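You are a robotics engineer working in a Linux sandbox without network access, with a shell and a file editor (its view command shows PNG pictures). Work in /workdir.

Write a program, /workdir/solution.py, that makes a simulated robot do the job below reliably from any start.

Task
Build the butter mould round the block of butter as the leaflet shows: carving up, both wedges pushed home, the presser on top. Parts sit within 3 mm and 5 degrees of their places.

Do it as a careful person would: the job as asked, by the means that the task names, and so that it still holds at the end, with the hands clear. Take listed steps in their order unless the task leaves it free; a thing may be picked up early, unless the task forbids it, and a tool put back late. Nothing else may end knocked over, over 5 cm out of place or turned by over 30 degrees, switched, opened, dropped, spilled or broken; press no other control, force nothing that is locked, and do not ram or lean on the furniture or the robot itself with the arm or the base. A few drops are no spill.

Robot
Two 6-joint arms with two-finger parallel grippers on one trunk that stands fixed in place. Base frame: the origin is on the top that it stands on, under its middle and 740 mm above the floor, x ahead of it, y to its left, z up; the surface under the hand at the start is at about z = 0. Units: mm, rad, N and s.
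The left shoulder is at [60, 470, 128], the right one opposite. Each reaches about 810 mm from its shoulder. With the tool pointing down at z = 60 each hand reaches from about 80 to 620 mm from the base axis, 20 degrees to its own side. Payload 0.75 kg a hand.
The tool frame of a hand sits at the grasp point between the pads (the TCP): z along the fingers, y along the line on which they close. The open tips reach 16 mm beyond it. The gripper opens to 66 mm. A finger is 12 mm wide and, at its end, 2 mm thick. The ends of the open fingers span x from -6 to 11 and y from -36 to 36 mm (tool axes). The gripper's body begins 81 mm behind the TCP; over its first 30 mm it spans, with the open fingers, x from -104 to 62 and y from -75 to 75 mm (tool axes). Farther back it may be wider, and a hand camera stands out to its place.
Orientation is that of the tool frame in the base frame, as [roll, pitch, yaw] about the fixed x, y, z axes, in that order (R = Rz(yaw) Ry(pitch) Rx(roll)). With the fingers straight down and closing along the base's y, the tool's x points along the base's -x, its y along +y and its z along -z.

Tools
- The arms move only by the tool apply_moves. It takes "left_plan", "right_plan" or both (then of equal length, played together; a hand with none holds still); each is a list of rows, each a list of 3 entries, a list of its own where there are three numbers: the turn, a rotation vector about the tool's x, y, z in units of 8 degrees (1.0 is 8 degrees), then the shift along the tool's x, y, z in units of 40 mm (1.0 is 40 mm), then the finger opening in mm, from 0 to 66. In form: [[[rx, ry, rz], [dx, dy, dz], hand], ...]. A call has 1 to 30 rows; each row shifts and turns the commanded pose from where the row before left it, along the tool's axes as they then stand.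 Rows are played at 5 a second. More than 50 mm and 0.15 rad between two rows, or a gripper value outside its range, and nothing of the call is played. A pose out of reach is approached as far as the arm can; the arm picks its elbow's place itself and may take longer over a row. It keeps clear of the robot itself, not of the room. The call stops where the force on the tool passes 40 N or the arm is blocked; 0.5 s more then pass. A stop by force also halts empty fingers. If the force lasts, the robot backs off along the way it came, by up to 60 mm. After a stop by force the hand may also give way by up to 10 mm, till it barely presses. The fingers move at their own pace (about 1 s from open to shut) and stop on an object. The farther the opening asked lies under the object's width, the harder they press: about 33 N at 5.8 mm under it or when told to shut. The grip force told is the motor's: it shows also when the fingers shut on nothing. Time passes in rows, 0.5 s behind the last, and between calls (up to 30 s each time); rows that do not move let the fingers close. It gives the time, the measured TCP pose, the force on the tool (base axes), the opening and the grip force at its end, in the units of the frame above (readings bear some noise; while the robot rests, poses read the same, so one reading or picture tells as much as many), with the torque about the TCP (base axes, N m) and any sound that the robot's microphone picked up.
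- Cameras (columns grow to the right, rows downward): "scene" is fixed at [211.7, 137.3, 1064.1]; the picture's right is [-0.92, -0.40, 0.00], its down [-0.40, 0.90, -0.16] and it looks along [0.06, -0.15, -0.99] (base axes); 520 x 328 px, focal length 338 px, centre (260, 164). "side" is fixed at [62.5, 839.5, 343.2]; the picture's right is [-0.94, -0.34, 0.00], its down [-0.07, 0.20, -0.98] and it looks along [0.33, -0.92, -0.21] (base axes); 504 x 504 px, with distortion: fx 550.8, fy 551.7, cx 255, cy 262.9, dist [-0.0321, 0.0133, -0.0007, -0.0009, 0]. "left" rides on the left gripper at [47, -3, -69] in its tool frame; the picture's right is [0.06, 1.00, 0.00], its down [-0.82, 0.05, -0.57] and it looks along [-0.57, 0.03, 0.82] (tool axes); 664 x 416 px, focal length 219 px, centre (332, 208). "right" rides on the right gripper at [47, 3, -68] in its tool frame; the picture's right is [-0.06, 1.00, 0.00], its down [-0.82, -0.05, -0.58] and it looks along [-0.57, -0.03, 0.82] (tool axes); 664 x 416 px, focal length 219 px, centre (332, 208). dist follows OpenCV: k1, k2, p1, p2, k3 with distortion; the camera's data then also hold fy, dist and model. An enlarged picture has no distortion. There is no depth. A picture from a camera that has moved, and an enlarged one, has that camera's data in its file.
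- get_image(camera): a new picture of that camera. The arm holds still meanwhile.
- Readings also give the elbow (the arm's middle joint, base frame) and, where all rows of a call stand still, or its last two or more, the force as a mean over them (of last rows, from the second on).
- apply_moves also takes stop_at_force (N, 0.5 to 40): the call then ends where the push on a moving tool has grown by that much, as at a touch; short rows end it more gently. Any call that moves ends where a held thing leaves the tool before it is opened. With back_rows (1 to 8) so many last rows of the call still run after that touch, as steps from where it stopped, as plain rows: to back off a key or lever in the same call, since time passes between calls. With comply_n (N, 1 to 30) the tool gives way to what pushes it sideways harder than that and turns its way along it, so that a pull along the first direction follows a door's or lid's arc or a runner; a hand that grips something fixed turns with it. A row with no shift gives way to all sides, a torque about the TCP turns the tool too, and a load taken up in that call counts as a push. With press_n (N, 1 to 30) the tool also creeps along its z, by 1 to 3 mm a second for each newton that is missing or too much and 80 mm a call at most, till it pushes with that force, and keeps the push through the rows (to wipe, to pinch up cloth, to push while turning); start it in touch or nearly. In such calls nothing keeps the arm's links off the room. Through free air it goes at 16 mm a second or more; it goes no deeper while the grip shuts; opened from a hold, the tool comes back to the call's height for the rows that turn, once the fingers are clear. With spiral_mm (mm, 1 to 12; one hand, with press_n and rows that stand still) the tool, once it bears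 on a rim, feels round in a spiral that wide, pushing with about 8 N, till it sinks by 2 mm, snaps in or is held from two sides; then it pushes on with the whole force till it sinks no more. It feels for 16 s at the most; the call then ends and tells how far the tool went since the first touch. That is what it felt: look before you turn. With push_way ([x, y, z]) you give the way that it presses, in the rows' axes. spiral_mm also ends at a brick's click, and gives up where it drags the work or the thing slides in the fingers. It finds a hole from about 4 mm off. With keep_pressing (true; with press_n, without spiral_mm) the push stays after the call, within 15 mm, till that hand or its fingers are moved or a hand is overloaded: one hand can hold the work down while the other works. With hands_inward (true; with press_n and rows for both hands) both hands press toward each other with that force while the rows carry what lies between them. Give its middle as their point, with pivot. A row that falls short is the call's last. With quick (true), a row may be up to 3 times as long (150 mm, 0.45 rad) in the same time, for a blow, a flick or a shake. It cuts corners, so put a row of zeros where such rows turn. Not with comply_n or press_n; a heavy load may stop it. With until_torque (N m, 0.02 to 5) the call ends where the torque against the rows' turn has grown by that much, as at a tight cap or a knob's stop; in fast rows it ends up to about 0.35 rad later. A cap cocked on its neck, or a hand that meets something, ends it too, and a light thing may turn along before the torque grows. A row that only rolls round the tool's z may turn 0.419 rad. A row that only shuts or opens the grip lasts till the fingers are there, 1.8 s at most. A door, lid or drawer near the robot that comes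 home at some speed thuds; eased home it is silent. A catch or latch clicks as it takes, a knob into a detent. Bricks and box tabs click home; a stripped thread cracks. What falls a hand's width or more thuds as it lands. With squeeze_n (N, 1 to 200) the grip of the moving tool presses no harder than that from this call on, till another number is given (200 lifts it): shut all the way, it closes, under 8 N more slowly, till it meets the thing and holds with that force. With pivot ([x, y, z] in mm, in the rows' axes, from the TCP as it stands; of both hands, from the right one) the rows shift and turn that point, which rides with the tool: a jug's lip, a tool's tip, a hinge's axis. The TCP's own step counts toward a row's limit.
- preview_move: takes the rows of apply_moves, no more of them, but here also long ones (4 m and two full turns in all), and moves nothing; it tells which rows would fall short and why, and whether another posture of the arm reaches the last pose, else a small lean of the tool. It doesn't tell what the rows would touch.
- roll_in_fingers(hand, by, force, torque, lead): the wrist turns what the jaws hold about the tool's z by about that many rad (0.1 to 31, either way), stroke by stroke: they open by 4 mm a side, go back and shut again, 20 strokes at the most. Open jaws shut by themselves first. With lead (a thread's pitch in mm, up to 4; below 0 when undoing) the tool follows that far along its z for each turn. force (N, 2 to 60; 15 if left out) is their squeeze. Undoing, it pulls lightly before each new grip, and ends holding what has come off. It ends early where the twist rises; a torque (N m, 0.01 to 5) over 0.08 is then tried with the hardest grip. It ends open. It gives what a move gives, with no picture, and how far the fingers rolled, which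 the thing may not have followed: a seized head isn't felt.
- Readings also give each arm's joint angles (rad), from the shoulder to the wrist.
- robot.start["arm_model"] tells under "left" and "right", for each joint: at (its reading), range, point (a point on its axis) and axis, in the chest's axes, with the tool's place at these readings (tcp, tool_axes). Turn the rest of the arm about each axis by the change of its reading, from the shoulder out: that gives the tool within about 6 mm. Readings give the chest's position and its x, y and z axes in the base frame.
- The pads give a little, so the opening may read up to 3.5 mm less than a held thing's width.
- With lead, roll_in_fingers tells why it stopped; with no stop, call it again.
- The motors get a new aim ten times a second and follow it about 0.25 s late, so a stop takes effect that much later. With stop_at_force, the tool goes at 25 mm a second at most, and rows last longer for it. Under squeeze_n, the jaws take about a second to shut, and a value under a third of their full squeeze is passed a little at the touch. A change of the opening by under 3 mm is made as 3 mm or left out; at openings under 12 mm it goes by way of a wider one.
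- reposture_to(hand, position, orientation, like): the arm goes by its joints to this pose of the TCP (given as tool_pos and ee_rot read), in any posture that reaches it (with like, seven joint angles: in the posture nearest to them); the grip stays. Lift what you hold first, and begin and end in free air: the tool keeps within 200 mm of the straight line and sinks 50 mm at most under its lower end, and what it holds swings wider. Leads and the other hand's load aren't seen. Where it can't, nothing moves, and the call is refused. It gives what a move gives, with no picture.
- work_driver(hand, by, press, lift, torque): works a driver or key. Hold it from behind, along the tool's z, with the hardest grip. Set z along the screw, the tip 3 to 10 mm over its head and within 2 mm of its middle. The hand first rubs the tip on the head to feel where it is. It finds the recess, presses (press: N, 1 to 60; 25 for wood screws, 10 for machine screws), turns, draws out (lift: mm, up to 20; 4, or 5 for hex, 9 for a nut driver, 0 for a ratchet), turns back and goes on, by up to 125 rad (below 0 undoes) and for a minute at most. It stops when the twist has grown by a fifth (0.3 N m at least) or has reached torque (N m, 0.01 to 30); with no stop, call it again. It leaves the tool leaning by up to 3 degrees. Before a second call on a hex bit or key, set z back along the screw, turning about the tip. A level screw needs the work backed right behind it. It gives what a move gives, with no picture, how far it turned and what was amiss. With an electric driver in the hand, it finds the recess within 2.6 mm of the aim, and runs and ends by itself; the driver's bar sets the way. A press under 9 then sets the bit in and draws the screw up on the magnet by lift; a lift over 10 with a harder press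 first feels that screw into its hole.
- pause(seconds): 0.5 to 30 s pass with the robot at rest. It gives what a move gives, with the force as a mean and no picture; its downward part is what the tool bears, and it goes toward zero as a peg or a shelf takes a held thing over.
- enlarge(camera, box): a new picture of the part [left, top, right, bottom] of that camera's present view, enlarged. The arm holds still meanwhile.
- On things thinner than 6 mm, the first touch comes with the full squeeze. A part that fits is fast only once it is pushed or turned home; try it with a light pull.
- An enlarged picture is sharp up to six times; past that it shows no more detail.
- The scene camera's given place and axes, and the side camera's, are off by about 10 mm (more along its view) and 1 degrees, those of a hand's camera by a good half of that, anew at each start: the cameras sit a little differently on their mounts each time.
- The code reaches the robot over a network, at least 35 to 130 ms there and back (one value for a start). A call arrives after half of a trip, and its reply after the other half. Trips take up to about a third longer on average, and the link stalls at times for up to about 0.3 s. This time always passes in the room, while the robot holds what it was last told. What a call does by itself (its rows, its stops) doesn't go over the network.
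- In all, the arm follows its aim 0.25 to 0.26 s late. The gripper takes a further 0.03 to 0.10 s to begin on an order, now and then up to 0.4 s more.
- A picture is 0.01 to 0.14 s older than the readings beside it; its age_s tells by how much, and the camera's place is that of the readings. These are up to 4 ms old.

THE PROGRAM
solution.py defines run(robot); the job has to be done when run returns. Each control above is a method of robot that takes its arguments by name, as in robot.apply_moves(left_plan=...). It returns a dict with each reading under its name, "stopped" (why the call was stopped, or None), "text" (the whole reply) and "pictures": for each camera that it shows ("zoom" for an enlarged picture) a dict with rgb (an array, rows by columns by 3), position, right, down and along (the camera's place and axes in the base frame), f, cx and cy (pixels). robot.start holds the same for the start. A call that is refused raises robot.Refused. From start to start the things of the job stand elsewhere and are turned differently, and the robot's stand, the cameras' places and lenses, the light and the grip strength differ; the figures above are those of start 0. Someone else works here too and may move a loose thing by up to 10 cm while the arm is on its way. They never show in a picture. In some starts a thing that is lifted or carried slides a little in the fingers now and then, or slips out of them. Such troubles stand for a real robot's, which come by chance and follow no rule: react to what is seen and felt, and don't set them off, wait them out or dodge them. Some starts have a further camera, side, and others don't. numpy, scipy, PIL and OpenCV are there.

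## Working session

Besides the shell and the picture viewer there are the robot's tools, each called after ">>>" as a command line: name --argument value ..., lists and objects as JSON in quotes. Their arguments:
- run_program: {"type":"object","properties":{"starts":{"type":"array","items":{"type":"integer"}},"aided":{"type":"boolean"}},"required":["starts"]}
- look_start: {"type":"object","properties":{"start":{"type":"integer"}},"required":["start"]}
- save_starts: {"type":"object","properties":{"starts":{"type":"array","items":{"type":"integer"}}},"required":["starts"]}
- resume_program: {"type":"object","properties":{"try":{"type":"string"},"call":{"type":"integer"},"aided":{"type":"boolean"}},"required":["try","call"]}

Start 0 reads:
t: 0.0
left_tool_pos: [325.9, 135.1, 216.6]
left_ee_rot: [3.124, -0.014, 3.136]
left_wrist_force: [-0.4, 0.5, 0.0]
left_ft_torque: [-0.02, 0.02, 0.05]
left_finger_gap: 66.0
left_grip_force: 0.1
left_joint angles: [0.899, 0.251, 0.0, 1.278, 0.002, 1.635, 0.894]
left_elbow: [142.0, 366.0, 403.8]
right_tool_pos: [370.4, -190.2, 216.8]
right_ee_rot: [-3.126, -0.017, -3.136]
right_wrist_force: [-0.6, -0.2, 0.5]
right_ft_torque: [0.02, -0.01, 0.04]
right_finger_gap: 66.0
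right_grip_force: 0.0
right_joint angles: [0.733, 0.216, 0.0, 1.326, 0.0, 1.621, 0.726]
right_elbow: [151.0, -388.0, 407.9]
chest position: [-0.0, 0.2, 128.0]
chest axes: [[1.0, 0.0, 0.0], [0.0, 1.0, 0.0], [0.0, 0.0, 1.0]]
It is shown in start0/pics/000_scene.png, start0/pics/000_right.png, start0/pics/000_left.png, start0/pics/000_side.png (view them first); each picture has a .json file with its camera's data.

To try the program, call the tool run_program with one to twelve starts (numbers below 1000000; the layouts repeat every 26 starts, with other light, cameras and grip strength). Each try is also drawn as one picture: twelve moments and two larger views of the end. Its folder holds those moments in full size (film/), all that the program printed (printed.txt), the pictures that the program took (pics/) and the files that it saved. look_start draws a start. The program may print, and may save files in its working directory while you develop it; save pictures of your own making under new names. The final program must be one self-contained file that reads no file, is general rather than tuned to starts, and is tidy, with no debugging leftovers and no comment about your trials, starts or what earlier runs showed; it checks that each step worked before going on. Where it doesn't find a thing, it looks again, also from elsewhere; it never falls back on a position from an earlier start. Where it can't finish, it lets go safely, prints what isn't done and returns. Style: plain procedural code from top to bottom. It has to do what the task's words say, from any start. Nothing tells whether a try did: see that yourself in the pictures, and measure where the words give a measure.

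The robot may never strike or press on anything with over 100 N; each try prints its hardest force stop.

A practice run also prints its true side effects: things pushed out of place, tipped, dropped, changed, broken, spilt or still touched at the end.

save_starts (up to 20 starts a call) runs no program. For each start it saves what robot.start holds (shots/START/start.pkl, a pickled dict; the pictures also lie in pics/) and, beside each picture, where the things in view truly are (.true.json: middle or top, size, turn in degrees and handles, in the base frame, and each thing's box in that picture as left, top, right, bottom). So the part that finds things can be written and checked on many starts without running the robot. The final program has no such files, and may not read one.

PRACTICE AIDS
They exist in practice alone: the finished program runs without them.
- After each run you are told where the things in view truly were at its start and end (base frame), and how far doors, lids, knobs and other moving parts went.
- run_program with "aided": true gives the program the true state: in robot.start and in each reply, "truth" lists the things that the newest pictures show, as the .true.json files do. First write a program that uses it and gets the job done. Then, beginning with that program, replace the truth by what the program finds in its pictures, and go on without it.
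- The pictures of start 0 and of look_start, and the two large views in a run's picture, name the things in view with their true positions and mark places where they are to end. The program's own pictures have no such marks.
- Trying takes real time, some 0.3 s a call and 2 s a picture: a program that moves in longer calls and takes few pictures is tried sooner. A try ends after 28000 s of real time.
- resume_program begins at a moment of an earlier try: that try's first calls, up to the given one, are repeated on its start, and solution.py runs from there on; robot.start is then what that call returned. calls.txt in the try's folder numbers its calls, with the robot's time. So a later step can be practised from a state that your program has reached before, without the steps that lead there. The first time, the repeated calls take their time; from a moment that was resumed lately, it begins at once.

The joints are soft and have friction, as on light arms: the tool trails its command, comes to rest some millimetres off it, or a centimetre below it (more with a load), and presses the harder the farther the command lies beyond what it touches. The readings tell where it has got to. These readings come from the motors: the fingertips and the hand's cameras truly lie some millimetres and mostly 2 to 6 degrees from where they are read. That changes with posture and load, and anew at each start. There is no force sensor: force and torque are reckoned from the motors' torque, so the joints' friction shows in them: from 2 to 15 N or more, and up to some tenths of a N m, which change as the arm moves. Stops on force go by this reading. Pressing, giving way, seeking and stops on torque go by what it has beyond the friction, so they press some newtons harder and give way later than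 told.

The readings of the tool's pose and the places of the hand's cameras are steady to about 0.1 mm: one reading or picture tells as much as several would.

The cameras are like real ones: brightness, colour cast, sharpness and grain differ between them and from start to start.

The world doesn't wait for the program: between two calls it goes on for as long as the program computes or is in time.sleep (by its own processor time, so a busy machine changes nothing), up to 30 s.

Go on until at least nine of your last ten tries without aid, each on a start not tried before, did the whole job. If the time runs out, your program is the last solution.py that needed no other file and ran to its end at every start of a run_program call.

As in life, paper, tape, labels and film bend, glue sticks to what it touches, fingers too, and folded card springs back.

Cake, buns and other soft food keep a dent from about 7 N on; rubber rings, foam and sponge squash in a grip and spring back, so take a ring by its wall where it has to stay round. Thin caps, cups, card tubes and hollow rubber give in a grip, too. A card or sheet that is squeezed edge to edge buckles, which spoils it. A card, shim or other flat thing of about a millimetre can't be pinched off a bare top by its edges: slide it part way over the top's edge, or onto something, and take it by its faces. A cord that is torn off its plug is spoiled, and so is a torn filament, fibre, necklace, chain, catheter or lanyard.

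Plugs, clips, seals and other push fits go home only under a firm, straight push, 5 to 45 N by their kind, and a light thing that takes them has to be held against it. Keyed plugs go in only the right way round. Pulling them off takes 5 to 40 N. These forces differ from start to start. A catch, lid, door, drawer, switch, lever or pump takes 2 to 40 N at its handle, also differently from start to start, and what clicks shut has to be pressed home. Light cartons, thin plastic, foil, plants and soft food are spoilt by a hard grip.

```bash
cd /workdir; ls -laR . | head -50; for f in start0/pics/*.json; do echo $f; cat $f; echo; done; nproc; free -g; python3 -c "import cv2, numpy, scipy; print(cv2.__version__, numpy.__version__, scipy.__version__)"; pip list 2>/dev/null
```

```text
.:
total 16
drwxr-xr-x  4 agent agent 4096 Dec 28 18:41 .
drwxr-xr-x 22 root  root  4096 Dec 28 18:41 ..
drwxr-xr-x  2 agent agent 4096 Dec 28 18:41 pics
drwxr-xr-x  3 agent agent 4096 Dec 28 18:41 start0

./pics:
total 8
drwxr-xr-x 2 agent agent 4096 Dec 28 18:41 .
drwxr-xr-x 4 agent agent 4096 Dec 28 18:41 ..

./start0:
total 12
drwxr-xr-x 3 agent agent 4096 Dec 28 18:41 .
drwxr-xr-x 4 agent agent 4096 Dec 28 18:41 ..
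drwxr-xr-x 2 agent agent 4096 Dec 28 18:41 pics

./start0/pics:
total 1320
drwxr-xr-x 2 agent agent   4096 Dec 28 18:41 .
drwxr-xr-x 3 agent agent   4096 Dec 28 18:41 ..
-rw-r--r-- 1 agent agent    195 Jan  1  1970 000_left.json
-rw-r--r-- 1 agent agent 340046 Jan  1  1970 000_left.png
-rw-r--r-- 1 agent agent    197 Jan  1  1970 000_right.json
-rw-r--r-- 1 agent agent 351859 Jan  1  1970 000_right.png
-rw-r--r-- 1 agent agent    197 Jan  1  1970 000_scene.json
-rw-r--r-- 1 agent agent 276926 Jan  1  1970 000_scene.png
-rw-r--r-- 1 agent agent    273 Jan  1  1970 000_side.json
-rw-r--r-- 1 agent agent 350522 Jan  1  1970 000_side.png
start0/pics/000_left.json
{"position": [279.6, 131.3, 286.0], "right": [-0.0534, 0.9984, 0.0177], "down": [0.8253, 0.0342, 0.5637], "along": [0.5622, 0.0447, -0.8258], "f": 219.0, "cx": 332.0, "cy": 208.0, "age_s": 0.036}
start0/pics/000_right.json
{"position": [325.2, -187.7, 286.2], "right": [0.054, 0.9984, -0.0162], "down": [0.8269, -0.0356, 0.5612], "along": [0.5598, -0.0438, -0.8275], "f": 219.0, "cx": 332.0, "cy": 208.0, "age_s": 0.017}
start0/pics/000_scene.json
{"position": [211.7, 137.3, 1064.1], "right": [-0.9162, -0.4008, 0.0], "down": [-0.3957, 0.9044, -0.1598], "along": [0.0641, -0.1464, -0.9871], "f": 338.1, "cx": 260.0, "cy": 164.0, "age_s": 0.082}
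start0/pics/000_side.json
{"position": [62.5, 839.5, 343.2], "right": [-0.9401, -0.3409, 0.0], "down": [-0.0726, 0.2003, -0.977], "along": [0.3331, -0.9185, -0.213], "f": 550.8, "cx": 255.0, "cy": 262.9, "fy": 551.7, "dist": [-0.0321, 0.0133, -0.0007, -0.0009, 0], "model": "radial", "age_s": 0.122}
2
               total        used        free      shared  buff/cache   available
Mem:               3           0           3           0           0           3
Swap:              0           0           0
4.12.0 2.3.5 1.16.1
```

View /workdir/start0/pics/000_scene.png

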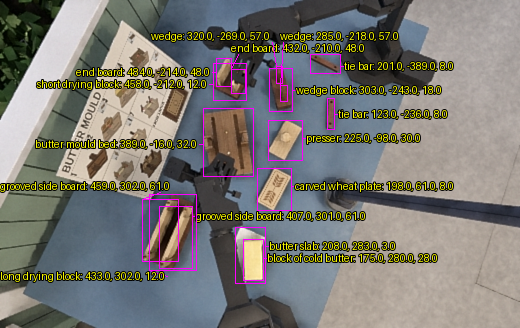

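View /workdir/start0/pics/000_right.png

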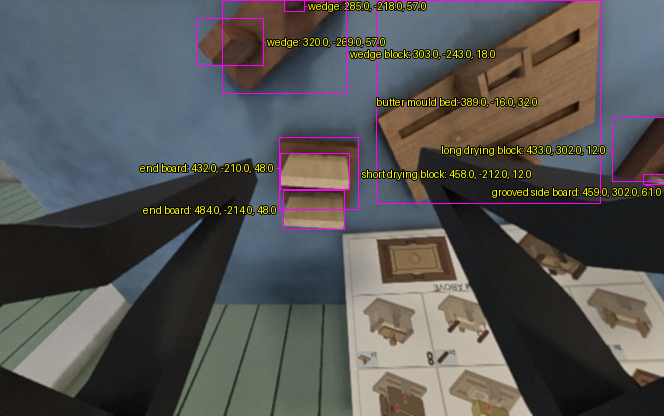

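View /workdir/start0/pics/000_left.png

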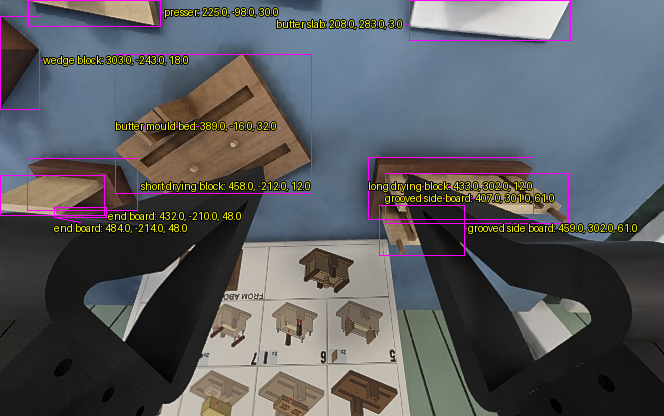

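View /workdir/start0/pics/000_side.png

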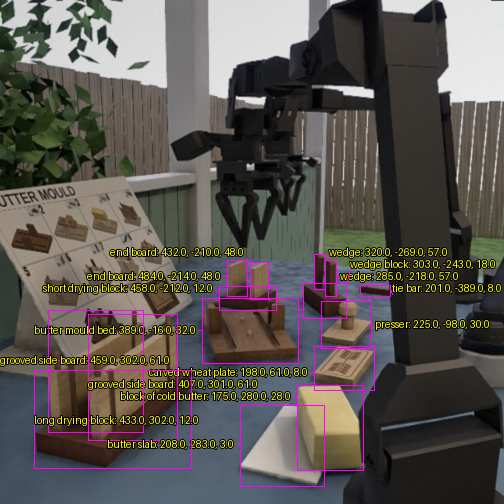

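>>> save_starts --starts '[0,1,2,3,4,5,6,7,8,9,10,11,12]'

```text
shots/0: start.pkl, pics/000_scene.true.json, pics/000_right.true.json, pics/000_left.true.json, pics/000_side.true.json
shots/1: start.pkl, pics/000_scene.true.json, pics/000_right.true.json, pics/000_left.true.json, pics/000_side.true.json
shots/2: start.pkl, pics/000_scene.true.json, pics/000_right.true.json, pics/000_left.true.json, pics/000_side.true.json
shots/3: start.pkl, pics/000_scene.true.json, pics/000_right.true.json, pics/000_left.true.json, pics/000_side.true.json
shots/4: start.pkl, pics/000_scene.true.json, pics/000_right.true.json, pics/000_left.true.json, pics/000_side.true.json
shots/5: start.pkl, pics/000_scene.true.json, pics/000_right.true.json, pics/000_left.true.json, pics/000_side.true.json
shots/6: start.pkl, pics/000_scene.true.json, pics/000_right.true.json, pics/000_left.true.json, pics/000_side.true.json
shots/7: start.pkl, pics/000_scene.true.json, pics/000_right.true.json, pics/000_left.true.json, pics/000_side.true.json
shots/8: start.pkl, pics/000_scene.true.json, pics/000_right.true.json, pics/000_left.true.json, pics/000_side.true.json
shots/9: start.pkl, pics/000_scene.true.json, pics/000_right.true.json, pics/000_left.true.json, pics/000_side.true.json
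shots/10: start.pkl, pics/000_scene.true.json, pics/000_right.true.json, pics/000_left.true.json, pics/000_side.true.json
shots/11: start.pkl, pics/000_scene.true.json, pics/000_right.true.json, pics/000_left.true.json, pics/000_side.true.json
shots/12: start.pkl, pics/000_scene.true.json, pics/000_right.true.json, pics/000_left.true.json, pics/000_side.true.json
```

```bash
cd /workdir; ls -R shots | head -40; cat shots/0/pics/*scene*.true.json
```

```text
shots:
0
1
10
11
12
2
3
4
5
6
7
8
9

shots/0:
pics
start.pkl

shots/0/pics:
000_left.json
000_left.png
000_left.true.json
000_right.json
000_right.png
000_right.true.json
000_scene.json
000_scene.png
000_scene.true.json
000_side.json
000_side.png
000_side.true.json

shots/1:
pics
start.pkl

shots/1/pics:
000_left.json
000_left.png
{"time_s": 0.0, "things": [{"name": "butter mould bed", "centre": [389.0, -16.0, 32.0], "size": [210.0, 132.0, 64.0], "yaw": -59.0, "tilt": 0, "foot_top_z": [0.0, 64.0], "box": [203, 108, 253, 176]}, {"name": "carved wheat plate", "centre": [198.0, 61.0, 8.0], "size": [118.0, 58.0, 15.0], "yaw": -96.0, "tilt": 0, "foot_top_z": [0.0, 15.0], "box": [257, 168, 291, 210]}, {"name": "block of cold butter", "centre": [175.0, 280.0, 28.0], "size": [112.0, 53.0, 44.0], "yaw": -65.0, "tilt": 0, "foot_top_z": [6.0, 50.0], "box": [243, 239, 263, 280]}, {"name": "grooved side board", "centre": [407.0, 301.0, 61.0], "size": [180.0, 12.0, 105.0], "yaw": -89.0, "tilt": 0, "foot_top_z": [8.0, 113.0], "box": [159, 206, 192, 268]}, {"name": "grooved side board", "centre": [459.0, 302.0, 61.0], "size": [180.0, 12.0, 105.0], "yaw": -89.0, "tilt": 0, "foot_top_z": [8.0, 113.0], "box": [142, 199, 178, 261]}, {"name": "end board", "centre": [432.0, -210.0, 48.0], "size": [10.0, 69.0, 79.0], "yaw": -5.0, "tilt":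 0, "foot_top_z": [8.0, 87.0], "box": [231, 69, 245, 93]}, {"name": "end board", "centre": [484.0, -214.0, 48.0], "size": [10.0, 69.0, 79.0], "yaw": -5.0, "tilt": 0, "foot_top_z": [8.0, 87.0], "box": [216, 58, 231, 86]}, {"name": "wedge", "centre": [285.0, -218.0, 57.0], "size": [24.0, 13.0, 97.0], "yaw": -55.0, "tilt": 0, "foot_top_z": [8.0, 105.0], "box": [280, 85, 287, 101]}, {"name": "tie bar", "centre": [201.0, -389.0, 8.0], "size": [16.0, 100.0, 15.0], "yaw": 84.0, "tilt": 0, "foot_top_z": [0.0, 15.0], "box": [310, 54, 340, 73]}, {"name": "wedge", "centre": [320.0, -269.0, 57.0], "size": [24.0, 13.0, 97.0], "yaw": -55.0, "tilt": 0, "foot_top_z": [8.0, 105.0], "box": [276, 66, 282, 83]}, {"name": "tie bar", "centre": [123.0, -236.0, 8.0], "size": [16.0, 100.0, 15.0], "yaw": 18.0, "tilt": 0, "foot_top_z": [0.0, 15.0], "box": [327, 98, 334, 129]}, {"name": "presser", "centre": [225.0, -98.0, 30.0], "size": [117.0, 58.0, 60.0], "yaw": 84.0, "tilt": 0, "foot_top_z": [0.0, 60.0], "box": [268, 120, 302, 160]}, {"name": "wedge block", "centre": [303.0, -243.0, 18.0], "size": [124.0, 46.0, 36.0], "yaw": -55.0, "tilt": 0, "foot_top_z": [0.0, 36.0], "box": [269, 68, 292, 111]}, {"name": "short drying block", "centre": [458.0, -212.0, 12.0], "size": [95.0, 88.0, 24.0], "yaw": -95.0, "tilt": 0, "foot_top_z": [0.0, 24.0], "box": [213, 63, 246, 100]}, {"name": "butter slab", "centre": [208.0, 283.0, 3.0], "size": [150.0, 84.0, 6.0], "yaw": -91.0, "tilt": 0, "foot_top_z": [0.0, 6.0], "box": [235, 227, 265, 283]}, {"name": "long drying block", "centre": [433.0, 302.0, 12.0], "size": [207.0, 90.0, 24.0], "yaw": -89.0, "tilt": 0, "foot_top_z": [0.0, 24.0], "box": [149, 194, 196, 270]}]}
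```

```bash
cd /workdir; python3 -c "
import pickle, numpy as np
np.set_printoptions(threshold=20)
d=pickle.load(open('shots/0/start.pkl','rb'))
for k,v in d.items():
    if k=='pictures':
        for c,p in v.items(): print(c,{a:(b if a!='rgb' else b.shape) for a,b in p.items()})
    else: print(k,':',v)
"
python3 - <<'E'
import cv2, numpy as np
ims=[cv2.imread(f'/workdir/shots/{i}/pics/000_scene.png') for i in range(12)]
print([i.shape for i in ims])
ims=[cv2.resize(i,(520,328)) for i in ims]
m=np.vstack([np.hstack(ims[r*3:r*3+3]) for r in range(4)])
cv2.imwrite('/workdir/m.png',m)
E
```

```text
stopped : None
text : t: 0.0
left_tool_pos: [325.9, 135.1, 216.6]
left_ee_rot: [3.124, -0.014, 3.136]
left_wrist_force: [-0.4, 0.5, 0.0]
left_ft_torque: [-0.02, 0.02, 0.05]
left_finger_gap: 66.0
left_grip_force: 0.1
left_joint angles: [0.899, 0.251, 0.0, 1.278, 0.002, 1.635, 0.894]
left_elbow: [142.0, 366.0, 403.8]
right_tool_pos: [370.4, -190.2, 216.8]
right_ee_rot: [-3.126, -0.017, -3.136]
right_wrist_force: [-0.6, -0.2, 0.5]
right_ft_torque: [0.02, -0.01, 0.04]
right_finger_gap: 66.0
right_grip_force: 0.0
right_joint angles: [0.733, 0.216, 0.0, 1.326, 0.0, 1.621, 0.726]
right_elbow: [151.0, -388.0, 407.9]
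chest position: [-0.0, 0.2, 128.0]
chest axes: [[1.0, 0.0, 0.0], [0.0, 1.0, 0.0], [0.0, 0.0, 1.0]]
t : 0.0
left_tool_pos : [325.9, 135.1, 216.6]
left_ee_rot : [3.124, -0.014, 3.136]
left_wrist_force : [-0.4, 0.5, 0.0]
left_ft_torque : [-0.02, 0.02, 0.05]
left_finger_gap : 66.0
left_grip_force : 0.1
left_joint angles : [0.899, 0.251, 0.0, 1.278, 0.002, 1.635, 0.894]
left_elbow : [142.0, 366.0, 403.8]
right_tool_pos : [370.4, -190.2, 216.8]
right_ee_rot : [-3.126, -0.017, -3.136]
right_wrist_force : [-0.6, -0.2, 0.5]
right_ft_torque : [0.02, -0.01, 0.04]
right_finger_gap : 66.0
right_grip_force : 0.0
right_joint angles : [0.733, 0.216, 0.0, 1.326, 0.0, 1.621, 0.726]
right_elbow : [151.0, -388.0, 407.9]
chest position : [-0.0, 0.2, 128.0]
chest axes : [[1.0, 0.0, 0.0], [0.0, 1.0, 0.0], [0.0, 0.0, 1.0]]
scene {'position': array([ 211.7,  137.3, 1064.1]), 'right': array([-0.9162, -0.4008,  0.    ]), 'down': array([-0.3957,  0.9044, -0.1598]), 'along': array([ 0.0641, -0.1464, -0.9871]), 'f': 338.1, 'cx': 260.0, 'cy': 164.0, 'age_s': 0.082, 'rgb': (328, 520, 3)}
right {'position': array([ 325.2, -187.7,  286.2]), 'right': array([ 0.054 ,  0.9984, -0.0162]), 'down': array([ 0.8269, -0.0356,  0.5612]), 'along': array([ 0.5598, -0.0438, -0.8275]), 'f': 219.0, 'cx': 332.0, 'cy': 208.0, 'age_s': 0.017, 'rgb': (416, 664, 3)}
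left {'position': array([279.6, 131.3, 286. ]), 'right': array([-0.0534,  0.9984,  0.0177]), 'down': array([0.8253, 0.0342, 0.5637]), 'along': array([ 0.5622,  0.0447, -0.8258]), 'f': 219.0, 'cx': 332.0, 'cy': 208.0, 'age_s': 0.036, 'rgb': (416, 664, 3)}
side {'position': array([ 62.5, 839.5, 343.2]), 'right': array([-0.9401, -0.3409,  0.    ]), 'down': array([-0.0726,  0.2003, -0.977 ]), 'along': array([ 0.3331, -0.9185, -0.213 ]), 'f': 550.8, 'cx': 255.0, 'cy': 262.9, 'fy': 551.7, 'dist': array([-0.0321,  0.0133, -0.0007, -0.0009,  0.    ]), 'model': 'radial', 'age_s': 0.122, 'rgb': (504, 504, 3)}
arm_model : {'left': {'at': [0.89954, 0.25185, 0.0, 1.27688, 0.00122, 1.63607, 0.89274], 'range': [[-3.05433, 3.05433], [-1.81514, 1.22173], [0.0, 0.0], [0.03491, 3.10669], [-3.05433, 3.05433], [-1.8326, 2.19911], [-3.05433, 3.05433]], 'point': [[60.0, 470.0, -48.0], [60.0, 470.0, 0.0], [60.0, 470.0, 0.0], [142.4, 366.3, 275.7], [266.6, 209.8, 284.1], [328.8, 131.6, 288.3], [327.2, 133.4, 183.6]], 'axis': [[0.0, 0.0, -1.0], [0.7831, 0.6219, 0.0], [0.0, 0.0, 0.0], [0.7831, 0.6219, 0.0], [-0.6214, 0.7824, -0.042], [0.7831, 0.6219, -0.0012], [0.0154, -0.0175, 0.9997]], 'slides': [False, False, False, False, False, False, False], 'tcp': [325.8, 135.1, 88.6], 'tool_axes': [[-0.9999, 0.006, 0.0147], [0.0062, 0.9998, 0.0174], [-0.0146, 0.0175, -0.9997]]}, 'right': {'at': [0.73269, 0.2159, 0.0, 1.32732, 0.00087, 1.62193, 0.72606], 'range': [[-3.05433, 3.05433], [-1.81514, 1.22173], [0.0, 0.0], [0.03491, 3.10669], [-3.05433, 3.05433], [-1.8326, 2.19911], [-3.05433, 3.05433]], 'point': [[60.0, -470.0, -48.0], [60.0, -470.0, 0.0], [60.0, -470.0, 0.0], [151.0, -388.1, 280.3], [299.6, -254.4, 285.8], [373.9, -187.5, 288.6], [372.1, -189.1, 183.9]], 'axis': [[0.0, 0.0, 1.0], [-0.6689, 0.7434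, 0.0], [0.0, 0.0, 0.0], [-0.6689, 0.7434, 0.0], [0.7431, 0.6686, 0.0276], [-0.6689, 0.7434, 0.0008], [-0.018, -0.0151, -0.9997]], 'slides': [False, False, False, False, False, False, False], 'tcp': [370.4, -190.5, 88.9], 'tool_axes': [[-0.9998, -0.0057, 0.0173], [-0.006, 0.9999, -0.015], [-0.0172, -0.0151, -0.9997]]}}
[(328, 520, 3), (328, 520, 3), (328, 520, 3), (328, 520, 3), (328, 520, 3), (328, 520, 3), (328, 520, 3), (328, 520, 3), (328, 520, 3), (328, 520, 3), (328, 520, 3), (328, 520, 3)]
```

View /workdir/m.png

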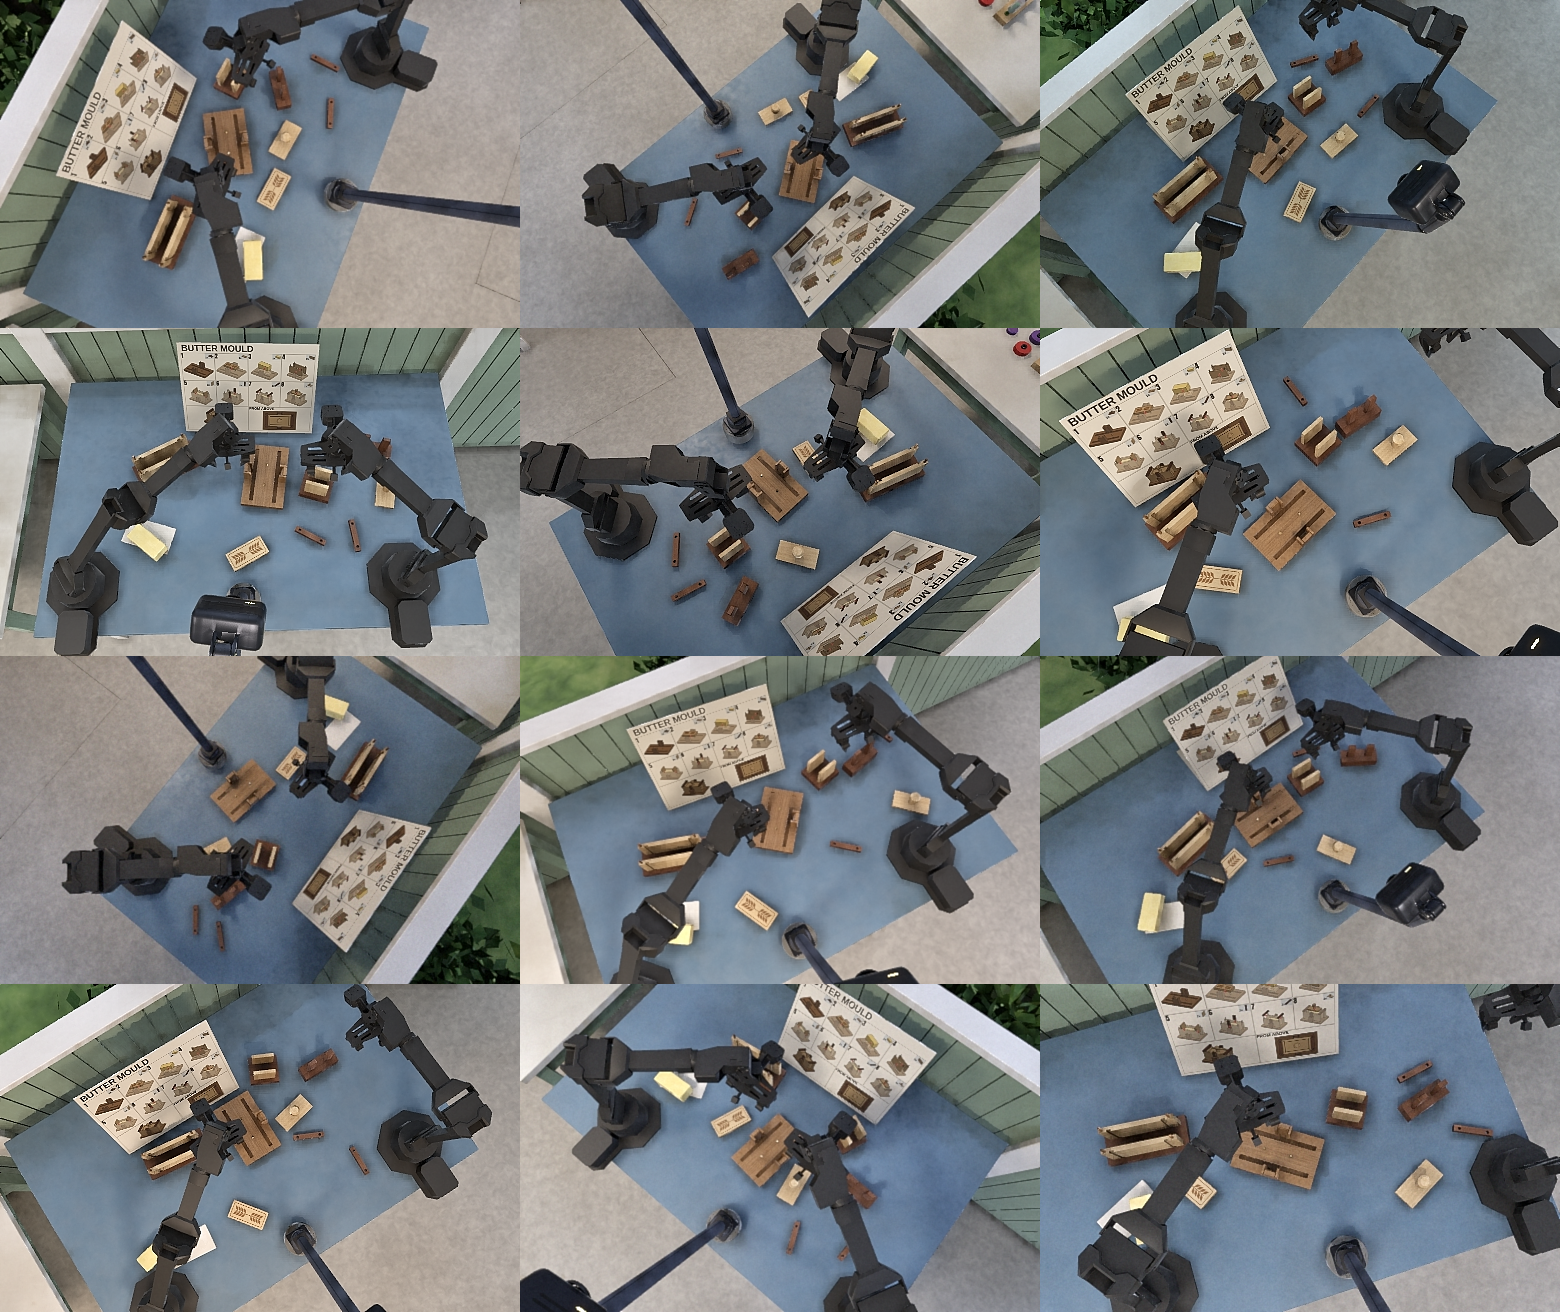

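```bash
cd /workdir; python3 - <<'E'
import json
for s in range(13):
    seen={}
    for c in ['scene','left','right','side']:
        try: d=json.load(open(f'shots/{s}/pics/000_{c}.true.json'))
        except: continue
        for t in d['things']: seen[(t['name'],tuple(t['centre']))]=t
    print('--',s)
    for k,t in sorted(seen.items()): print('  ',t['name'],t['centre'],t['size'],t['yaw'],{a:b for a,b in t.items() if a not in('name','centre','size','yaw','box','tilt','foot_top_z')})
E
cat > solution.py <<'E'
import numpy as np
from PIL import Image
def run(robot):
    r = robot.enlarge(camera="scene", box=[50,30,200,200])
    print(r["text"])
    r = robot.enlarge(camera="side", box=[0,170,190,380])
    r = robot.enlarge(camera="side", box=[190,240,400,400])
    r = robot.enlarge(camera="side", box=[20,330,200,480])
    r = robot.enlarge(camera="right", box=[340,220,560,416])
    r = robot.enlarge(camera="right", box=[370,0,610,200])
    r = robot.enlarge(camera="left", box=[110,50,320,200])
    print({k:(v if k!='rgb' else v.shape) for k,v in r["pictures"]["zoom"].items()})
    r = robot.apply_moves(left_plan=[[[0,0,0],[0,0,-0.5],66]])
    print(r["text"], list(r["pictures"].keys()))
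    print(dir(robot))
E
```

```text
-- 0
   block of cold butter [175.0, 280.0, 28.0] [112.0, 53.0, 44.0] -65.0 {}
   butter mould bed [389.0, -16.0, 32.0] [210.0, 132.0, 64.0] -59.0 {}
   butter slab [208.0, 283.0, 3.0] [150.0, 84.0, 6.0] -91.0 {}
   carved wheat plate [198.0, 61.0, 8.0] [118.0, 58.0, 15.0] -96.0 {}
   end board [432.0, -210.0, 48.0] [10.0, 69.0, 79.0] -5.0 {}
   end board [484.0, -214.0, 48.0] [10.0, 69.0, 79.0] -5.0 {}
   grooved side board [407.0, 301.0, 61.0] [180.0, 12.0, 105.0] -89.0 {}
   grooved side board [459.0, 302.0, 61.0] [180.0, 12.0, 105.0] -89.0 {}
   long drying block [433.0, 302.0, 12.0] [207.0, 90.0, 24.0] -89.0 {}
   presser [225.0, -98.0, 30.0] [117.0, 58.0, 60.0] 84.0 {}
   short drying block [458.0, -212.0, 12.0] [95.0, 88.0, 24.0] -95.0 {}
   tie bar [123.0, -236.0, 8.0] [16.0, 100.0, 15.0] 18.0 {}
   tie bar [201.0, -389.0, 8.0] [16.0, 100.0, 15.0] 84.0 {}
   wedge [285.0, -218.0, 57.0] [24.0, 13.0, 97.0] -55.0 {}
   wedge [320.0, -269.0, 57.0] [24.0, 13.0, 97.0] -55.0 {}
   wedge block [303.0, -243.0, 18.0] [124.0, 46.0, 36.0] -55.0 {}
-- 1
   block of cold butter [216.0, 530.0, 28.0] [112.0, 53.0, 44.0] -80.0 {}
   butter mould bed [364.0, 99.0, 32.0] [210.0, 132.0, 64.0] 127.0 {}
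   carved wheat plate [205.0, 294.0, 8.0] [118.0, 58.0, 15.0] -8.0 {}
   end board [333.0, -139.0, 48.0] [10.0, 69.0, 79.0] 5.0 {}
   end board [385.0, -135.0, 48.0] [10.0, 69.0, 79.0] 5.0 {}
   grooved side board [384.0, 419.0, 61.0] [180.0, 12.0, 105.0] -110.0 {}
   grooved side board [433.0, 401.0, 61.0] [180.0, 12.0, 105.0] -110.0 {}
   leaflet [610.0, 28.0, 133.0] [420.0, 193.0, 265.0] -87.0 {}
   long drying block [409.0, 410.0, 12.0] [207.0, 90.0, 24.0] -110.0 {}
   presser [127.0, 171.0, 30.0] [117.0, 58.0, 60.0] -101.0 {}
   short drying block [359.0, -137.0, 12.0] [95.0, 88.0, 24.0] -85.0 {}
   tie bar [136.0, -64.0, 8.0] [16.0, 100.0, 15.0] 154.0 {}
   tie bar [212.0, -306.0, 8.0] [16.0, 100.0, 15.0] 33.0 {}
   wedge [465.0, -314.0, 57.0] [24.0, 13.0, 97.0] -100.0 {}
   wedge [476.0, -253.0, 57.0] [24.0, 13.0, 97.0] -100.0 {}
   wedge block [471.0, -283.0, 18.0] [124.0, 46.0, 36.0] -100.0 {}
-- 2
   block of cold butter [249.0, 391.0, 28.0] [112.0, 53.0, 44.0] 46.0 {}
   butter mould bed [316.0, -48.0, 32.0] [210.0, 132.0, 64.0] -88.0 {}
   carved wheat plate [126.0, 22.0, 8.0] [118.0, 58.0, 15.0] -72.0 {}
   end board [325.0, -252.0, 48.0] [10.0, 69.0, 79.0] -9.0 {}
   end board [377.0, -260.0, 48.0] [10.0, 69.0, 79.0] -9.0 {}
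   grooved side board [380.0, 233.0, 61.0] [180.0, 12.0, 105.0] -93.0 {}
   grooved side board [432.0, 231.0, 61.0] [180.0, 12.0, 105.0] -93.0 {}
   leaflet [579.0, -34.0, 133.0] [420.0, 193.0, 265.0] -92.0 {}
   long drying block [406.0, 232.0, 12.0] [207.0, 90.0, 24.0] -93.0 {}
   presser [171.0, -216.0, 30.0] [117.0, 58.0, 60.0] -95.0 {}
   short drying block [351.0, -256.0, 12.0] [95.0, 88.0, 24.0] -99.0 {}
   tie bar [182.0, -379.0, 8.0] [16.0, 100.0, 15.0] -178.0 {}
   tie bar [456.0, -358.0, 8.0] [16.0, 100.0, 15.0] -28.0 {}
   wedge [346.0, -480.0, 57.0] [24.0, 13.0, 97.0] -106.0 {}
   wedge [363.0, -420.0, 57.0] [24.0, 13.0, 97.0] -106.0 {}
   wedge block [354.0, -450.0, 18.0] [124.0, 46.0, 36.0] -106.0 {}
-- 3
   block of cold butter [182.0, 284.0, 28.0] [112.0, 53.0, 44.0] -130.0 {}
   butter mould bed [394.0, -76.0, 32.0] [210.0, 132.0, 64.0] 172.0 {}
   butter slab [211.0, 287.0, 3.0] [150.0, 84.0, 6.0] -108.0 {}
   carved wheat plate [143.0, -14.0, 8.0] [118.0, 58.0, 15.0] 118.0 {}
   end board [328.0, -229.0, 48.0] [10.0, 69.0, 79.0] -18.0 {}
   end board [378.0, -245.0, 48.0] [10.0, 69.0, 79.0] -18.0 {}
   grooved side board [416.0, 227.0, 61.0] [180.0, 12.0, 105.0] -63.0 {}
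   grooved side board [463.0, 251.0, 61.0] [180.0, 12.0, 105.0] -63.0 {}
   leaflet [654.0, -31.0, 133.0] [420.0, 193.0, 265.0] -93.0 {}
   long drying block [440.0, 239.0, 12.0] [207.0, 90.0, 24.0] -63.0 {}
   presser [336.0, -455.0, 30.0] [117.0, 58.0, 60.0] 168.0 {}
   short drying block [353.0, -237.0, 12.0] [95.0, 88.0, 24.0] -108.0 {}
   tie bar [189.0, -341.0, 8.0] [16.0, 100.0, 15.0] -83.0 {}
   tie bar [192.0, -206.0, 8.0] [16.0, 100.0, 15.0] 150.0 {}
   wedge [463.0, -451.0, 57.0] [24.0, 13.0, 97.0] -105.0 {}
   wedge [479.0, -391.0, 57.0] [24.0, 13.0, 97.0] -105.0 {}
-- 4
   block of cold butter [252.0, 345.0, 28.0] [112.0, 53.0, 44.0] -174.0 {}
   butter mould bed [220.0, -32.0, 32.0] [210.0, 132.0, 64.0] -172.0 {}
   butter slab [283.0, 326.0, 3.0] [150.0, 84.0, 6.0] -84.0 {}
   carved wheat plate [224.0, 122.0, 8.0] [118.0, 58.0, 15.0] 175.0 {}
   end board [284.0, -243.0, 48.0] [10.0, 69.0, 79.0] 3.0 {}
   end board [336.0, -240.0, 48.0] [10.0, 69.0, 79.0] 3.0 {}
   grooved side board [389.0, 290.0, 61.0] [180.0, 12.0, 105.0] -101.0 {}
   grooved side board [440.0, 280.0, 61.0] [180.0, 12.0, 105.0] -101.0 {}
   long drying block [415.0, 285.0, 12.0] [207.0, 90.0, 24.0] -101.0 {}
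   presser [446.0, -91.0, 30.0] [117.0, 58.0, 60.0] 40.0 {}
   short drying block [310.0, -241.0, 12.0] [95.0, 88.0, 24.0] -87.0 {}
   tie bar [226.0, -372.0, 8.0] [16.0, 100.0, 15.0] 57.0 {}
   tie bar [348.0, -400.0, 8.0] [16.0, 100.0, 15.0] 172.0 {}
   wedge [443.0, -267.0, 57.0] [24.0, 13.0, 97.0] -62.0 {}
   wedge [472.0, -322.0, 57.0] [24.0, 13.0, 97.0] -62.0 {}
   wedge block [458.0, -295.0, 18.0] [124.0, 46.0, 36.0] -62.0 {}
-- 5
   block of cold butter [226.0, 490.0, 28.0] [112.0, 53.0, 44.0] -132.0 {}
   butter mould bed [257.0, 56.0, 32.0] [210.0, 132.0, 64.0] -78.0 {}
   carved wheat plate [240.0, 285.0, 8.0] [118.0, 58.0, 15.0] 49.0 {}
   end board [378.0, -137.0, 48.0] [10.0, 69.0, 79.0] 10.0 {}
   end board [429.0, -128.0, 48.0] [10.0, 69.0, 79.0] 10.0 {}
   grooved side board [409.0, 255.0, 61.0] [180.0, 12.0, 105.0] -79.0 {}
   grooved side board [460.0, 264.0, 61.0] [180.0, 12.0, 105.0] -79.0 {}
   leaflet [615.0, 161.0, 133.0] [420.0, 193.0, 265.0] -90.0 {}
   long drying block [434.0, 259.0, 12.0] [207.0, 90.0, 24.0] -79.0 {}
   presser [283.0, -308.0, 30.0] [117.0, 58.0, 60.0] 97.0 {}
   short drying block [403.0, -132.0, 12.0] [95.0, 88.0, 24.0] -80.0 {}
   tie bar [149.0, -132.0, 8.0] [16.0, 100.0, 15.0] -17.0 {}
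   tie bar [573.0, -169.0, 8.0] [16.0, 100.0, 15.0] -88.0 {}
   wedge [401.0, -235.0, 57.0] [24.0, 13.0, 97.0] -88.0 {}
   wedge [403.0, -297.0, 57.0] [24.0, 13.0, 97.0] -88.0 {}
   wedge block [402.0, -266.0, 18.0] [124.0, 46.0, 36.0] -88.0 {}
-- 6
   block of cold butter [238.0, 418.0, 26.0] [112.0, 53.0, 44.0] -165.0 {}
   butter mould bed [169.0, -33.0, 32.0] [210.0, 132.0, 64.0] -99.0 {}
   carved wheat plate [247.0, 159.0, 8.0] [118.0, 58.0, 15.0] -91.0 {}
   end board [354.0, -181.0, 48.0] [10.0, 69.0, 79.0] 22.0 {}
   end board [402.0, -161.0, 48.0] [10.0, 69.0, 79.0] 22.0 {}
   grooved side board [443.0, 289.0, 61.0] [180.0, 12.0, 105.0] -85.0 {}
   grooved side board [494.0, 293.0, 61.0] [180.0, 12.0, 105.0] -85.0 {}
   leaflet [651.0, -36.0, 133.0] [420.0, 193.0, 265.0] -89.0 {}
   long drying block [469.0, 291.0, 12.0] [207.0, 90.0, 24.0] -85.0 {}
   presser [229.0, -271.0, 30.0] [117.0, 58.0, 60.0] 66.0 {}
   short drying block [378.0, -171.0, 12.0] [95.0, 88.0, 24.0] -68.0 {}
   tie bar [324.0, -502.0, 8.0] [16.0, 100.0, 15.0] 39.0 {}
   tie bar [429.0, -491.0, 8.0] [16.0, 100.0, 15.0] 48.0 {}
   wedge [352.0, -387.0, 57.0] [24.0, 13.0, 97.0] -102.0 {}
   wedge [365.0, -327.0, 57.0] [24.0, 13.0, 97.0] -102.0 {}
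   wedge block [358.0, -357.0, 18.0] [124.0, 46.0, 36.0] -102.0 {}
-- 7
   block of cold butter [188.0, 318.0, 28.0] [112.0, 53.0, 44.0] 58.0 {}
   butter mould bed [365.0, -117.0, 32.0] [210.0, 132.0, 64.0] 142.0 {}
   butter slab [232.0, 302.0, 3.0] [150.0, 84.0, 6.0] -113.0 {}
   carved wheat plate [135.0, 73.0, 8.0] [118.0, 58.0, 15.0] 28.0 {}
   end board [426.0, -329.0, 48.0] [10.0, 69.0, 79.0] 15.0 {}
   end board [476.0, -316.0, 48.0] [10.0, 69.0, 79.0] 15.0 {}
   grooved side board [376.0, 234.0, 61.0] [180.0, 12.0, 105.0] -107.0 {}
   grooved side board [426.0, 219.0, 61.0] [180.0, 12.0, 105.0] -107.0 {}
   long drying block [401.0, 226.0, 12.0] [207.0, 90.0, 24.0] -107.0 {}
   presser [216.0, -537.0, 30.0] [117.0, 58.0, 60.0] 47.0 {}
   short drying block [451.0, -323.0, 12.0] [95.0, 88.0, 24.0] -75.0 {}
   tie bar [185.0, -267.0, 8.0] [16.0, 100.0, 15.0] 140.0 {}
   tie bar [494.0, -596.0, 8.0] [16.0, 100.0, 15.0] 108.0 {}
   wedge [420.0, -436.0, 57.0] [24.0, 13.0, 97.0] -75.0 {}
   wedge [435.0, -496.0, 57.0] [24.0, 13.0, 97.0] -75.0 {}
   wedge block [427.0, -466.0, 18.0] [124.0, 46.0, 36.0] -75.0 {}
-- 8
   block of cold butter [297.0, 485.0, 28.0] [112.0, 53.0, 44.0] -42.0 {}
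   butter mould bed [352.0, 12.0, 32.0] [210.0, 132.0, 64.0] 90.0 {}
   carved wheat plate [280.0, 217.0, 8.0] [118.0, 58.0, 15.0] -79.0 {}
   end board [351.0, -170.0, 48.0] [10.0, 69.0, 79.0] -3.0 {}
   end board [403.0, -172.0, 48.0] [10.0, 69.0, 79.0] -3.0 {}
   grooved side board [389.0, 265.0, 61.0] [180.0, 12.0, 105.0] -79.0 {}
   grooved side board [440.0, 275.0, 61.0] [180.0, 12.0, 105.0] -79.0 {}
   leaflet [647.0, -84.0, 133.0] [420.0, 193.0, 265.0] -88.0 {}
   long drying block [414.0, 270.0, 12.0] [207.0, 90.0, 24.0] -79.0 {}
   presser [117.0, -103.0, 30.0] [117.0, 58.0, 60.0] 30.0 {}
   short drying block [377.0, -171.0, 12.0] [95.0, 88.0, 24.0] -93.0 {}
   tie bar [199.0, 72.0, 8.0] [16.0, 100.0, 15.0] -25.0 {}
   tie bar [464.0, -241.0, 8.0] [16.0, 100.0, 15.0] -17.0 {}
   wedge [315.0, -394.0, 57.0] [24.0, 13.0, 97.0] -123.0 {}
   wedge [348.0, -342.0, 57.0] [24.0, 13.0, 97.0] -123.0 {}
   wedge block [332.0, -368.0, 18.0] [124.0, 46.0, 36.0] -123.0 {}
-- 9
   block of cold butter [208.0, 402.0, 26.0] [112.0, 53.0, 44.0] 101.0 {}
   butter mould bed [387.0, -50.0, 32.0] [210.0, 132.0, 64.0] -1.0 {}
   carved wheat plate [150.0, 98.0, 8.0] [118.0, 58.0, 15.0] -144.0 {}
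   end board [497.0, -188.0, 48.0] [10.0, 69.0, 79.0] -26.0 {}
   end board [544.0, -210.0, 48.0] [10.0, 69.0, 79.0] -26.0 {}
   grooved side board [415.0, 191.0, 61.0] [180.0, 12.0, 105.0] -98.0 {}
   grooved side board [466.0, 184.0, 61.0] [180.0, 12.0, 105.0] -98.0 {}
   leaflet [616.0, 107.0, 133.0] [420.0, 193.0, 265.0] -91.0 {}
   long drying block [440.0, 188.0, 12.0] [207.0, 90.0, 24.0] -98.0 {}
   presser [348.0, -205.0, 30.0] [117.0, 58.0, 60.0] -78.0 {}
   short drying block [521.0, -199.0, 12.0] [95.0, 88.0, 24.0] -116.0 {}
   tie bar [102.0, -298.0, 8.0] [16.0, 100.0, 15.0] 88.0 {}
   tie bar [258.0, -204.0, 8.0] [16.0, 100.0, 15.0] 154.0 {}
   wedge [435.0, -388.0, 57.0] [24.0, 13.0, 97.0] -91.0 {}
   wedge [436.0, -326.0, 57.0] [24.0, 13.0, 97.0] -91.0 {}
   wedge block [436.0, -357.0, 18.0] [124.0, 46.0, 36.0] -91.0 {}
-- 10
   block of cold butter [237.0, 425.0, 28.0] [112.0, 53.0, 44.0] -87.0 {}
   butter mould bed [269.0, 44.0, 32.0] [210.0, 132.0, 64.0] -7.0 {}
   butter slab [271.0, 417.0, 3.0] [150.0, 84.0, 6.0] -68.0 {}
   carved wheat plate [263.0, 202.0, 8.0] [118.0, 58.0, 15.0] -21.0 {}
   end board [441.0, -111.0, 48.0] [10.0, 69.0, 79.0] -23.0 {}
   end board [489.0, -131.0, 48.0] [10.0, 69.0, 79.0] -23.0 {}
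   grooved side board [427.0, 263.0, 61.0] [180.0, 12.0, 105.0] -83.0 {}
   grooved side board [478.0, 269.0, 61.0] [180.0, 12.0, 105.0] -83.0 {}
   long drying block [452.0, 266.0, 12.0] [207.0, 90.0, 24.0] -83.0 {}
   presser [231.0, -86.0, 30.0] [117.0, 58.0, 60.0] 9.0 {}
   short drying block [465.0, -121.0, 12.0] [95.0, 88.0, 24.0] -113.0 {}
   tie bar [103.0, -186.0, 8.0] [16.0, 100.0, 15.0] -67.0 {}
   tie bar [191.0, -335.0, 8.0] [16.0, 100.0, 15.0] -92.0 {}
   wedge [338.0, -279.0, 57.0] [24.0, 13.0, 97.0] -93.0 {}
   wedge [341.0, -217.0, 57.0] [24.0, 13.0, 97.0] -93.0 {}
   wedge block [339.0, -248.0, 18.0] [124.0, 46.0, 36.0] -93.0 {}
-- 11
   block of cold butter [231.0, 438.0, 28.0] [112.0, 53.0, 44.0] 175.0 {}
   butter mould bed [294.0, 84.0, 32.0] [210.0, 132.0, 64.0] 56.0 {}
   carved wheat plate [281.0, 315.0, 8.0] [118.0, 58.0, 15.0] -147.0 {}
   end board [327.0, -107.0, 48.0] [10.0, 69.0, 79.0] -28.0 {}
   end board [373.0, -132.0, 48.0] [10.0, 69.0, 79.0] -28.0 {}
   grooved side board [397.0, 393.0, 61.0] [180.0, 12.0, 105.0] -95.0 {}
   grooved side board [449.0, 388.0, 61.0] [180.0, 12.0, 105.0] -95.0 {}
   leaflet [632.0, 44.0, 133.0] [420.0, 193.0, 265.0] -99.0 {}
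   long drying block [423.0, 390.0, 12.0] [207.0, 90.0, 24.0] -95.0 {}
   presser [113.0, -233.0, 30.0] [117.0, 58.0, 60.0] 118.0 {}
   short drying block [350.0, -120.0, 12.0] [95.0, 88.0, 24.0] -118.0 {}
   tie bar [200.0, -412.0, 8.0] [16.0, 100.0, 15.0] 154.0 {}
   tie bar [395.0, -325.0, 8.0] [16.0, 100.0, 15.0] 11.0 {}
   wedge [303.0, -286.0, 57.0] [24.0, 13.0, 97.0] -73.0 {}
   wedge [322.0, -345.0, 57.0] [24.0, 13.0, 97.0] -73.0 {}
   wedge block [313.0, -315.0, 18.0] [124.0, 46.0, 36.0] -73.0 {}
-- 12
   block of cold butter [251.0, 543.0, 27.0] [112.0, 53.0, 44.0] 106.0 {}
   butter mould bed [392.0, 65.0, 32.0] [210.0, 132.0, 64.0] 158.0 {}
   carved wheat plate [163.0, 267.0, 8.0] [118.0, 58.0, 15.0] -145.0 {}
   end board [425.0, -125.0, 48.0] [10.0, 69.0, 79.0] -7.0 {}
   end board [476.0, -131.0, 48.0] [10.0, 69.0, 79.0] -7.0 {}
   grooved side board [428.0, 356.0, 61.0] [180.0, 12.0, 105.0] -89.0 {}
   grooved side board [480.0, 357.0, 61.0] [180.0, 12.0, 105.0] -89.0 {}
   leaflet [653.0, 86.0, 133.0] [420.0, 193.0, 265.0] -92.0 {}
   long drying block [454.0, 357.0, 12.0] [207.0, 90.0, 24.0] -89.0 {}
   presser [290.0, -136.0, 30.0] [117.0, 58.0, 60.0] -150.0 {}
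   short drying block [451.0, -128.0, 12.0] [95.0, 88.0, 24.0] -97.0 {}
   tie bar [104.0, -233.0, 8.0] [16.0, 100.0, 15.0] -19.0 {}
   tie bar [183.0, 5.0, 8.0] [16.0, 100.0, 15.0] -159.0 {}
   wedge [484.0, -250.0, 57.0] [24.0, 13.0, 97.0] -56.0 {}
   wedge [519.0, -302.0, 57.0] [24.0, 13.0, 97.0] -56.0 {}
   wedge block [501.0, -276.0, 18.0] [124.0, 46.0, 36.0] -56.0 {}
```

>>> run_program --starts '[0]' --aided true

```text
start 0: the program ran to its end; ended at 1 s after 8 calls; force stops 0; side effects: none; picture: runs/002_start0/film.png
truly, at the start (base frame, mm): butter mould bed middle [389.0, -16.0, 32.0], turned -59.0 degrees; carved wheat plate middle [198.0, 61.0, 8.0], turned -96.0 degrees; block of cold butter middle [175.0, 280.0, 28.0], turned -65.0 degrees; grooved side board middle [407.0, 301.0, 61.0], turned -89.0 degrees; grooved side board middle [459.0, 302.0, 61.0], turned -89.0 degrees; end board middle [432.0, -210.0, 48.0], turned -5.0 degrees; end board middle [484.0, -214.0, 48.0], turned -5.0 degrees; wedge middle [285.0, -218.0, 57.0], turned -55.0 degrees; tie bar middle [201.0, -389.0, 8.0], turned 84.0 degrees; wedge middle [320.0, -269.0, 57.0], turned -55.0 degrees; tie bar middle [123.0, -236.0, 8.0], turned 18.0 degrees; presser middle [225.0, -98.0, 30.0], turned 84.0 degrees; wedge block middle [303.0, -243.0, 18.0], turned -55.0 degrees; short drying block middle [458.0, -212.0, 12.0], turned -95.0 degrees; butter slab middle [208.0, 283.0, 3.0], turned -91.0 degrees; long drying block middle [433.0, 302.0, 12.0], turned -89.0 degrees
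truly, at the end (base frame, mm): butter mould bed middle [389.0, -16.0, 32.0], turned -59.0 degrees; carved wheat plate middle [198.0, 61.0, 8.0], turned -96.0 degrees; block of cold butter middle [175.0, 280.0, 28.0], turned -65.0 degrees; grooved side board middle [407.0, 301.0, 61.0], turned -89.0 degrees; grooved side board middle [459.0, 302.0, 61.0], turned -89.0 degrees; end board middle [432.0, -210.0, 48.0], turned -5.0 degrees; end board middle [484.0, -214.0, 48.0], turned -5.0 degrees; wedge middle [285.0, -218.0, 57.0], turned -55.0 degrees; tie bar middle [201.0, -389.0, 8.0], turned 84.0 degrees; wedge middle [320.0, -269.0, 57.0], turned -55.0 degrees; tie bar middle [123.0, -236.0, 8.0], turned 18.0 degrees; presser middle [225.0, -98.0, 30.0], turned 84.0 degrees; wedge block middle [303.0, -243.0, 18.0], turned -55.0 degrees; short drying block middle [458.0, -212.0, 12.0], turned -95.0 degrees; butter slab middle [208.0, 283.0, 3.0], turned -91.0 degrees; long drying block middle [433.0, 302.0, 12.0], turned -89.0 degrees
1.93 times; it has an f, cx and cy of its own
{'position': array([279.9, 131.3, 285.7]), 'right': array([-0.0535,  0.9984,  0.0155]), 'down': array([0.8244, 0.0353, 0.5649]), 'along': array([ 0.5635,  0.0431, -0.825 ]), 'f': 607.3, 'cx': 656.5, 'cy': 438.2, 'age_s': 0.032, 'rgb': (416, 664, 3)}
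t: 1.3
left_tool_pos: [324.4, 136.9, 234.8]
left_ee_rot: [3.12, -0.017, 3.136]
left_wrist_force: [-2.3, 3.4, -2.4]
left_ft_torque: [-0.04, 0.02, 0.03]
left_finger_gap: 66.0
left_grip_force: 0.1
left_joint angles: [0.899, 0.251, 0.0, 1.216, 0.002, 1.702, 0.894]
left_elbow: [142.0, 366.0, 403.8]
right_tool_pos: [370.0, -190.4, 216.8]
right_ee_rot: [-3.126, -0.019, -3.136]
right_wrist_force: [-1.7, -2.2, -0.2]
right_ft_torque: [-0.01, -0.09, 0.0]
right_finger_gap: 66.0
right_grip_force: 0.1
right_joint angles: [0.733, 0.216, 0.0, 1.326, 0.002, 1.625, 0.726]
right_elbow: [151.0, -388.0, 407.9]
left joints allow a turn about the tool's z of: [3.84, -2.094]
chest position: [-0.0, 0.2, 128.0]
chest axes: [[1.0, 0.0, 0.0], [0.0, 1.0, 0.0], [0.0, 0.0, 1.0]] []
['Refused', '__class__', '__delattr__', '__dict__', '__dir__', '__doc__', '__eq__', '__firstlineno__', '__format__', '__ge__', '__getattr__', '__getattribute__', '__getstate__', '__gt__', '__hash__', '__init__', '__init_subclass__', '__le__', '__lt__', '__module__', '__ne__', '__new__', '__reduce__', '__reduce_ex__', '__repr__', '__setattr__', '__sizeof__', '__static_attributes__', '__str__', '__subclasshook__', '__weakref__', '_answer', '_n', 'start']
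```

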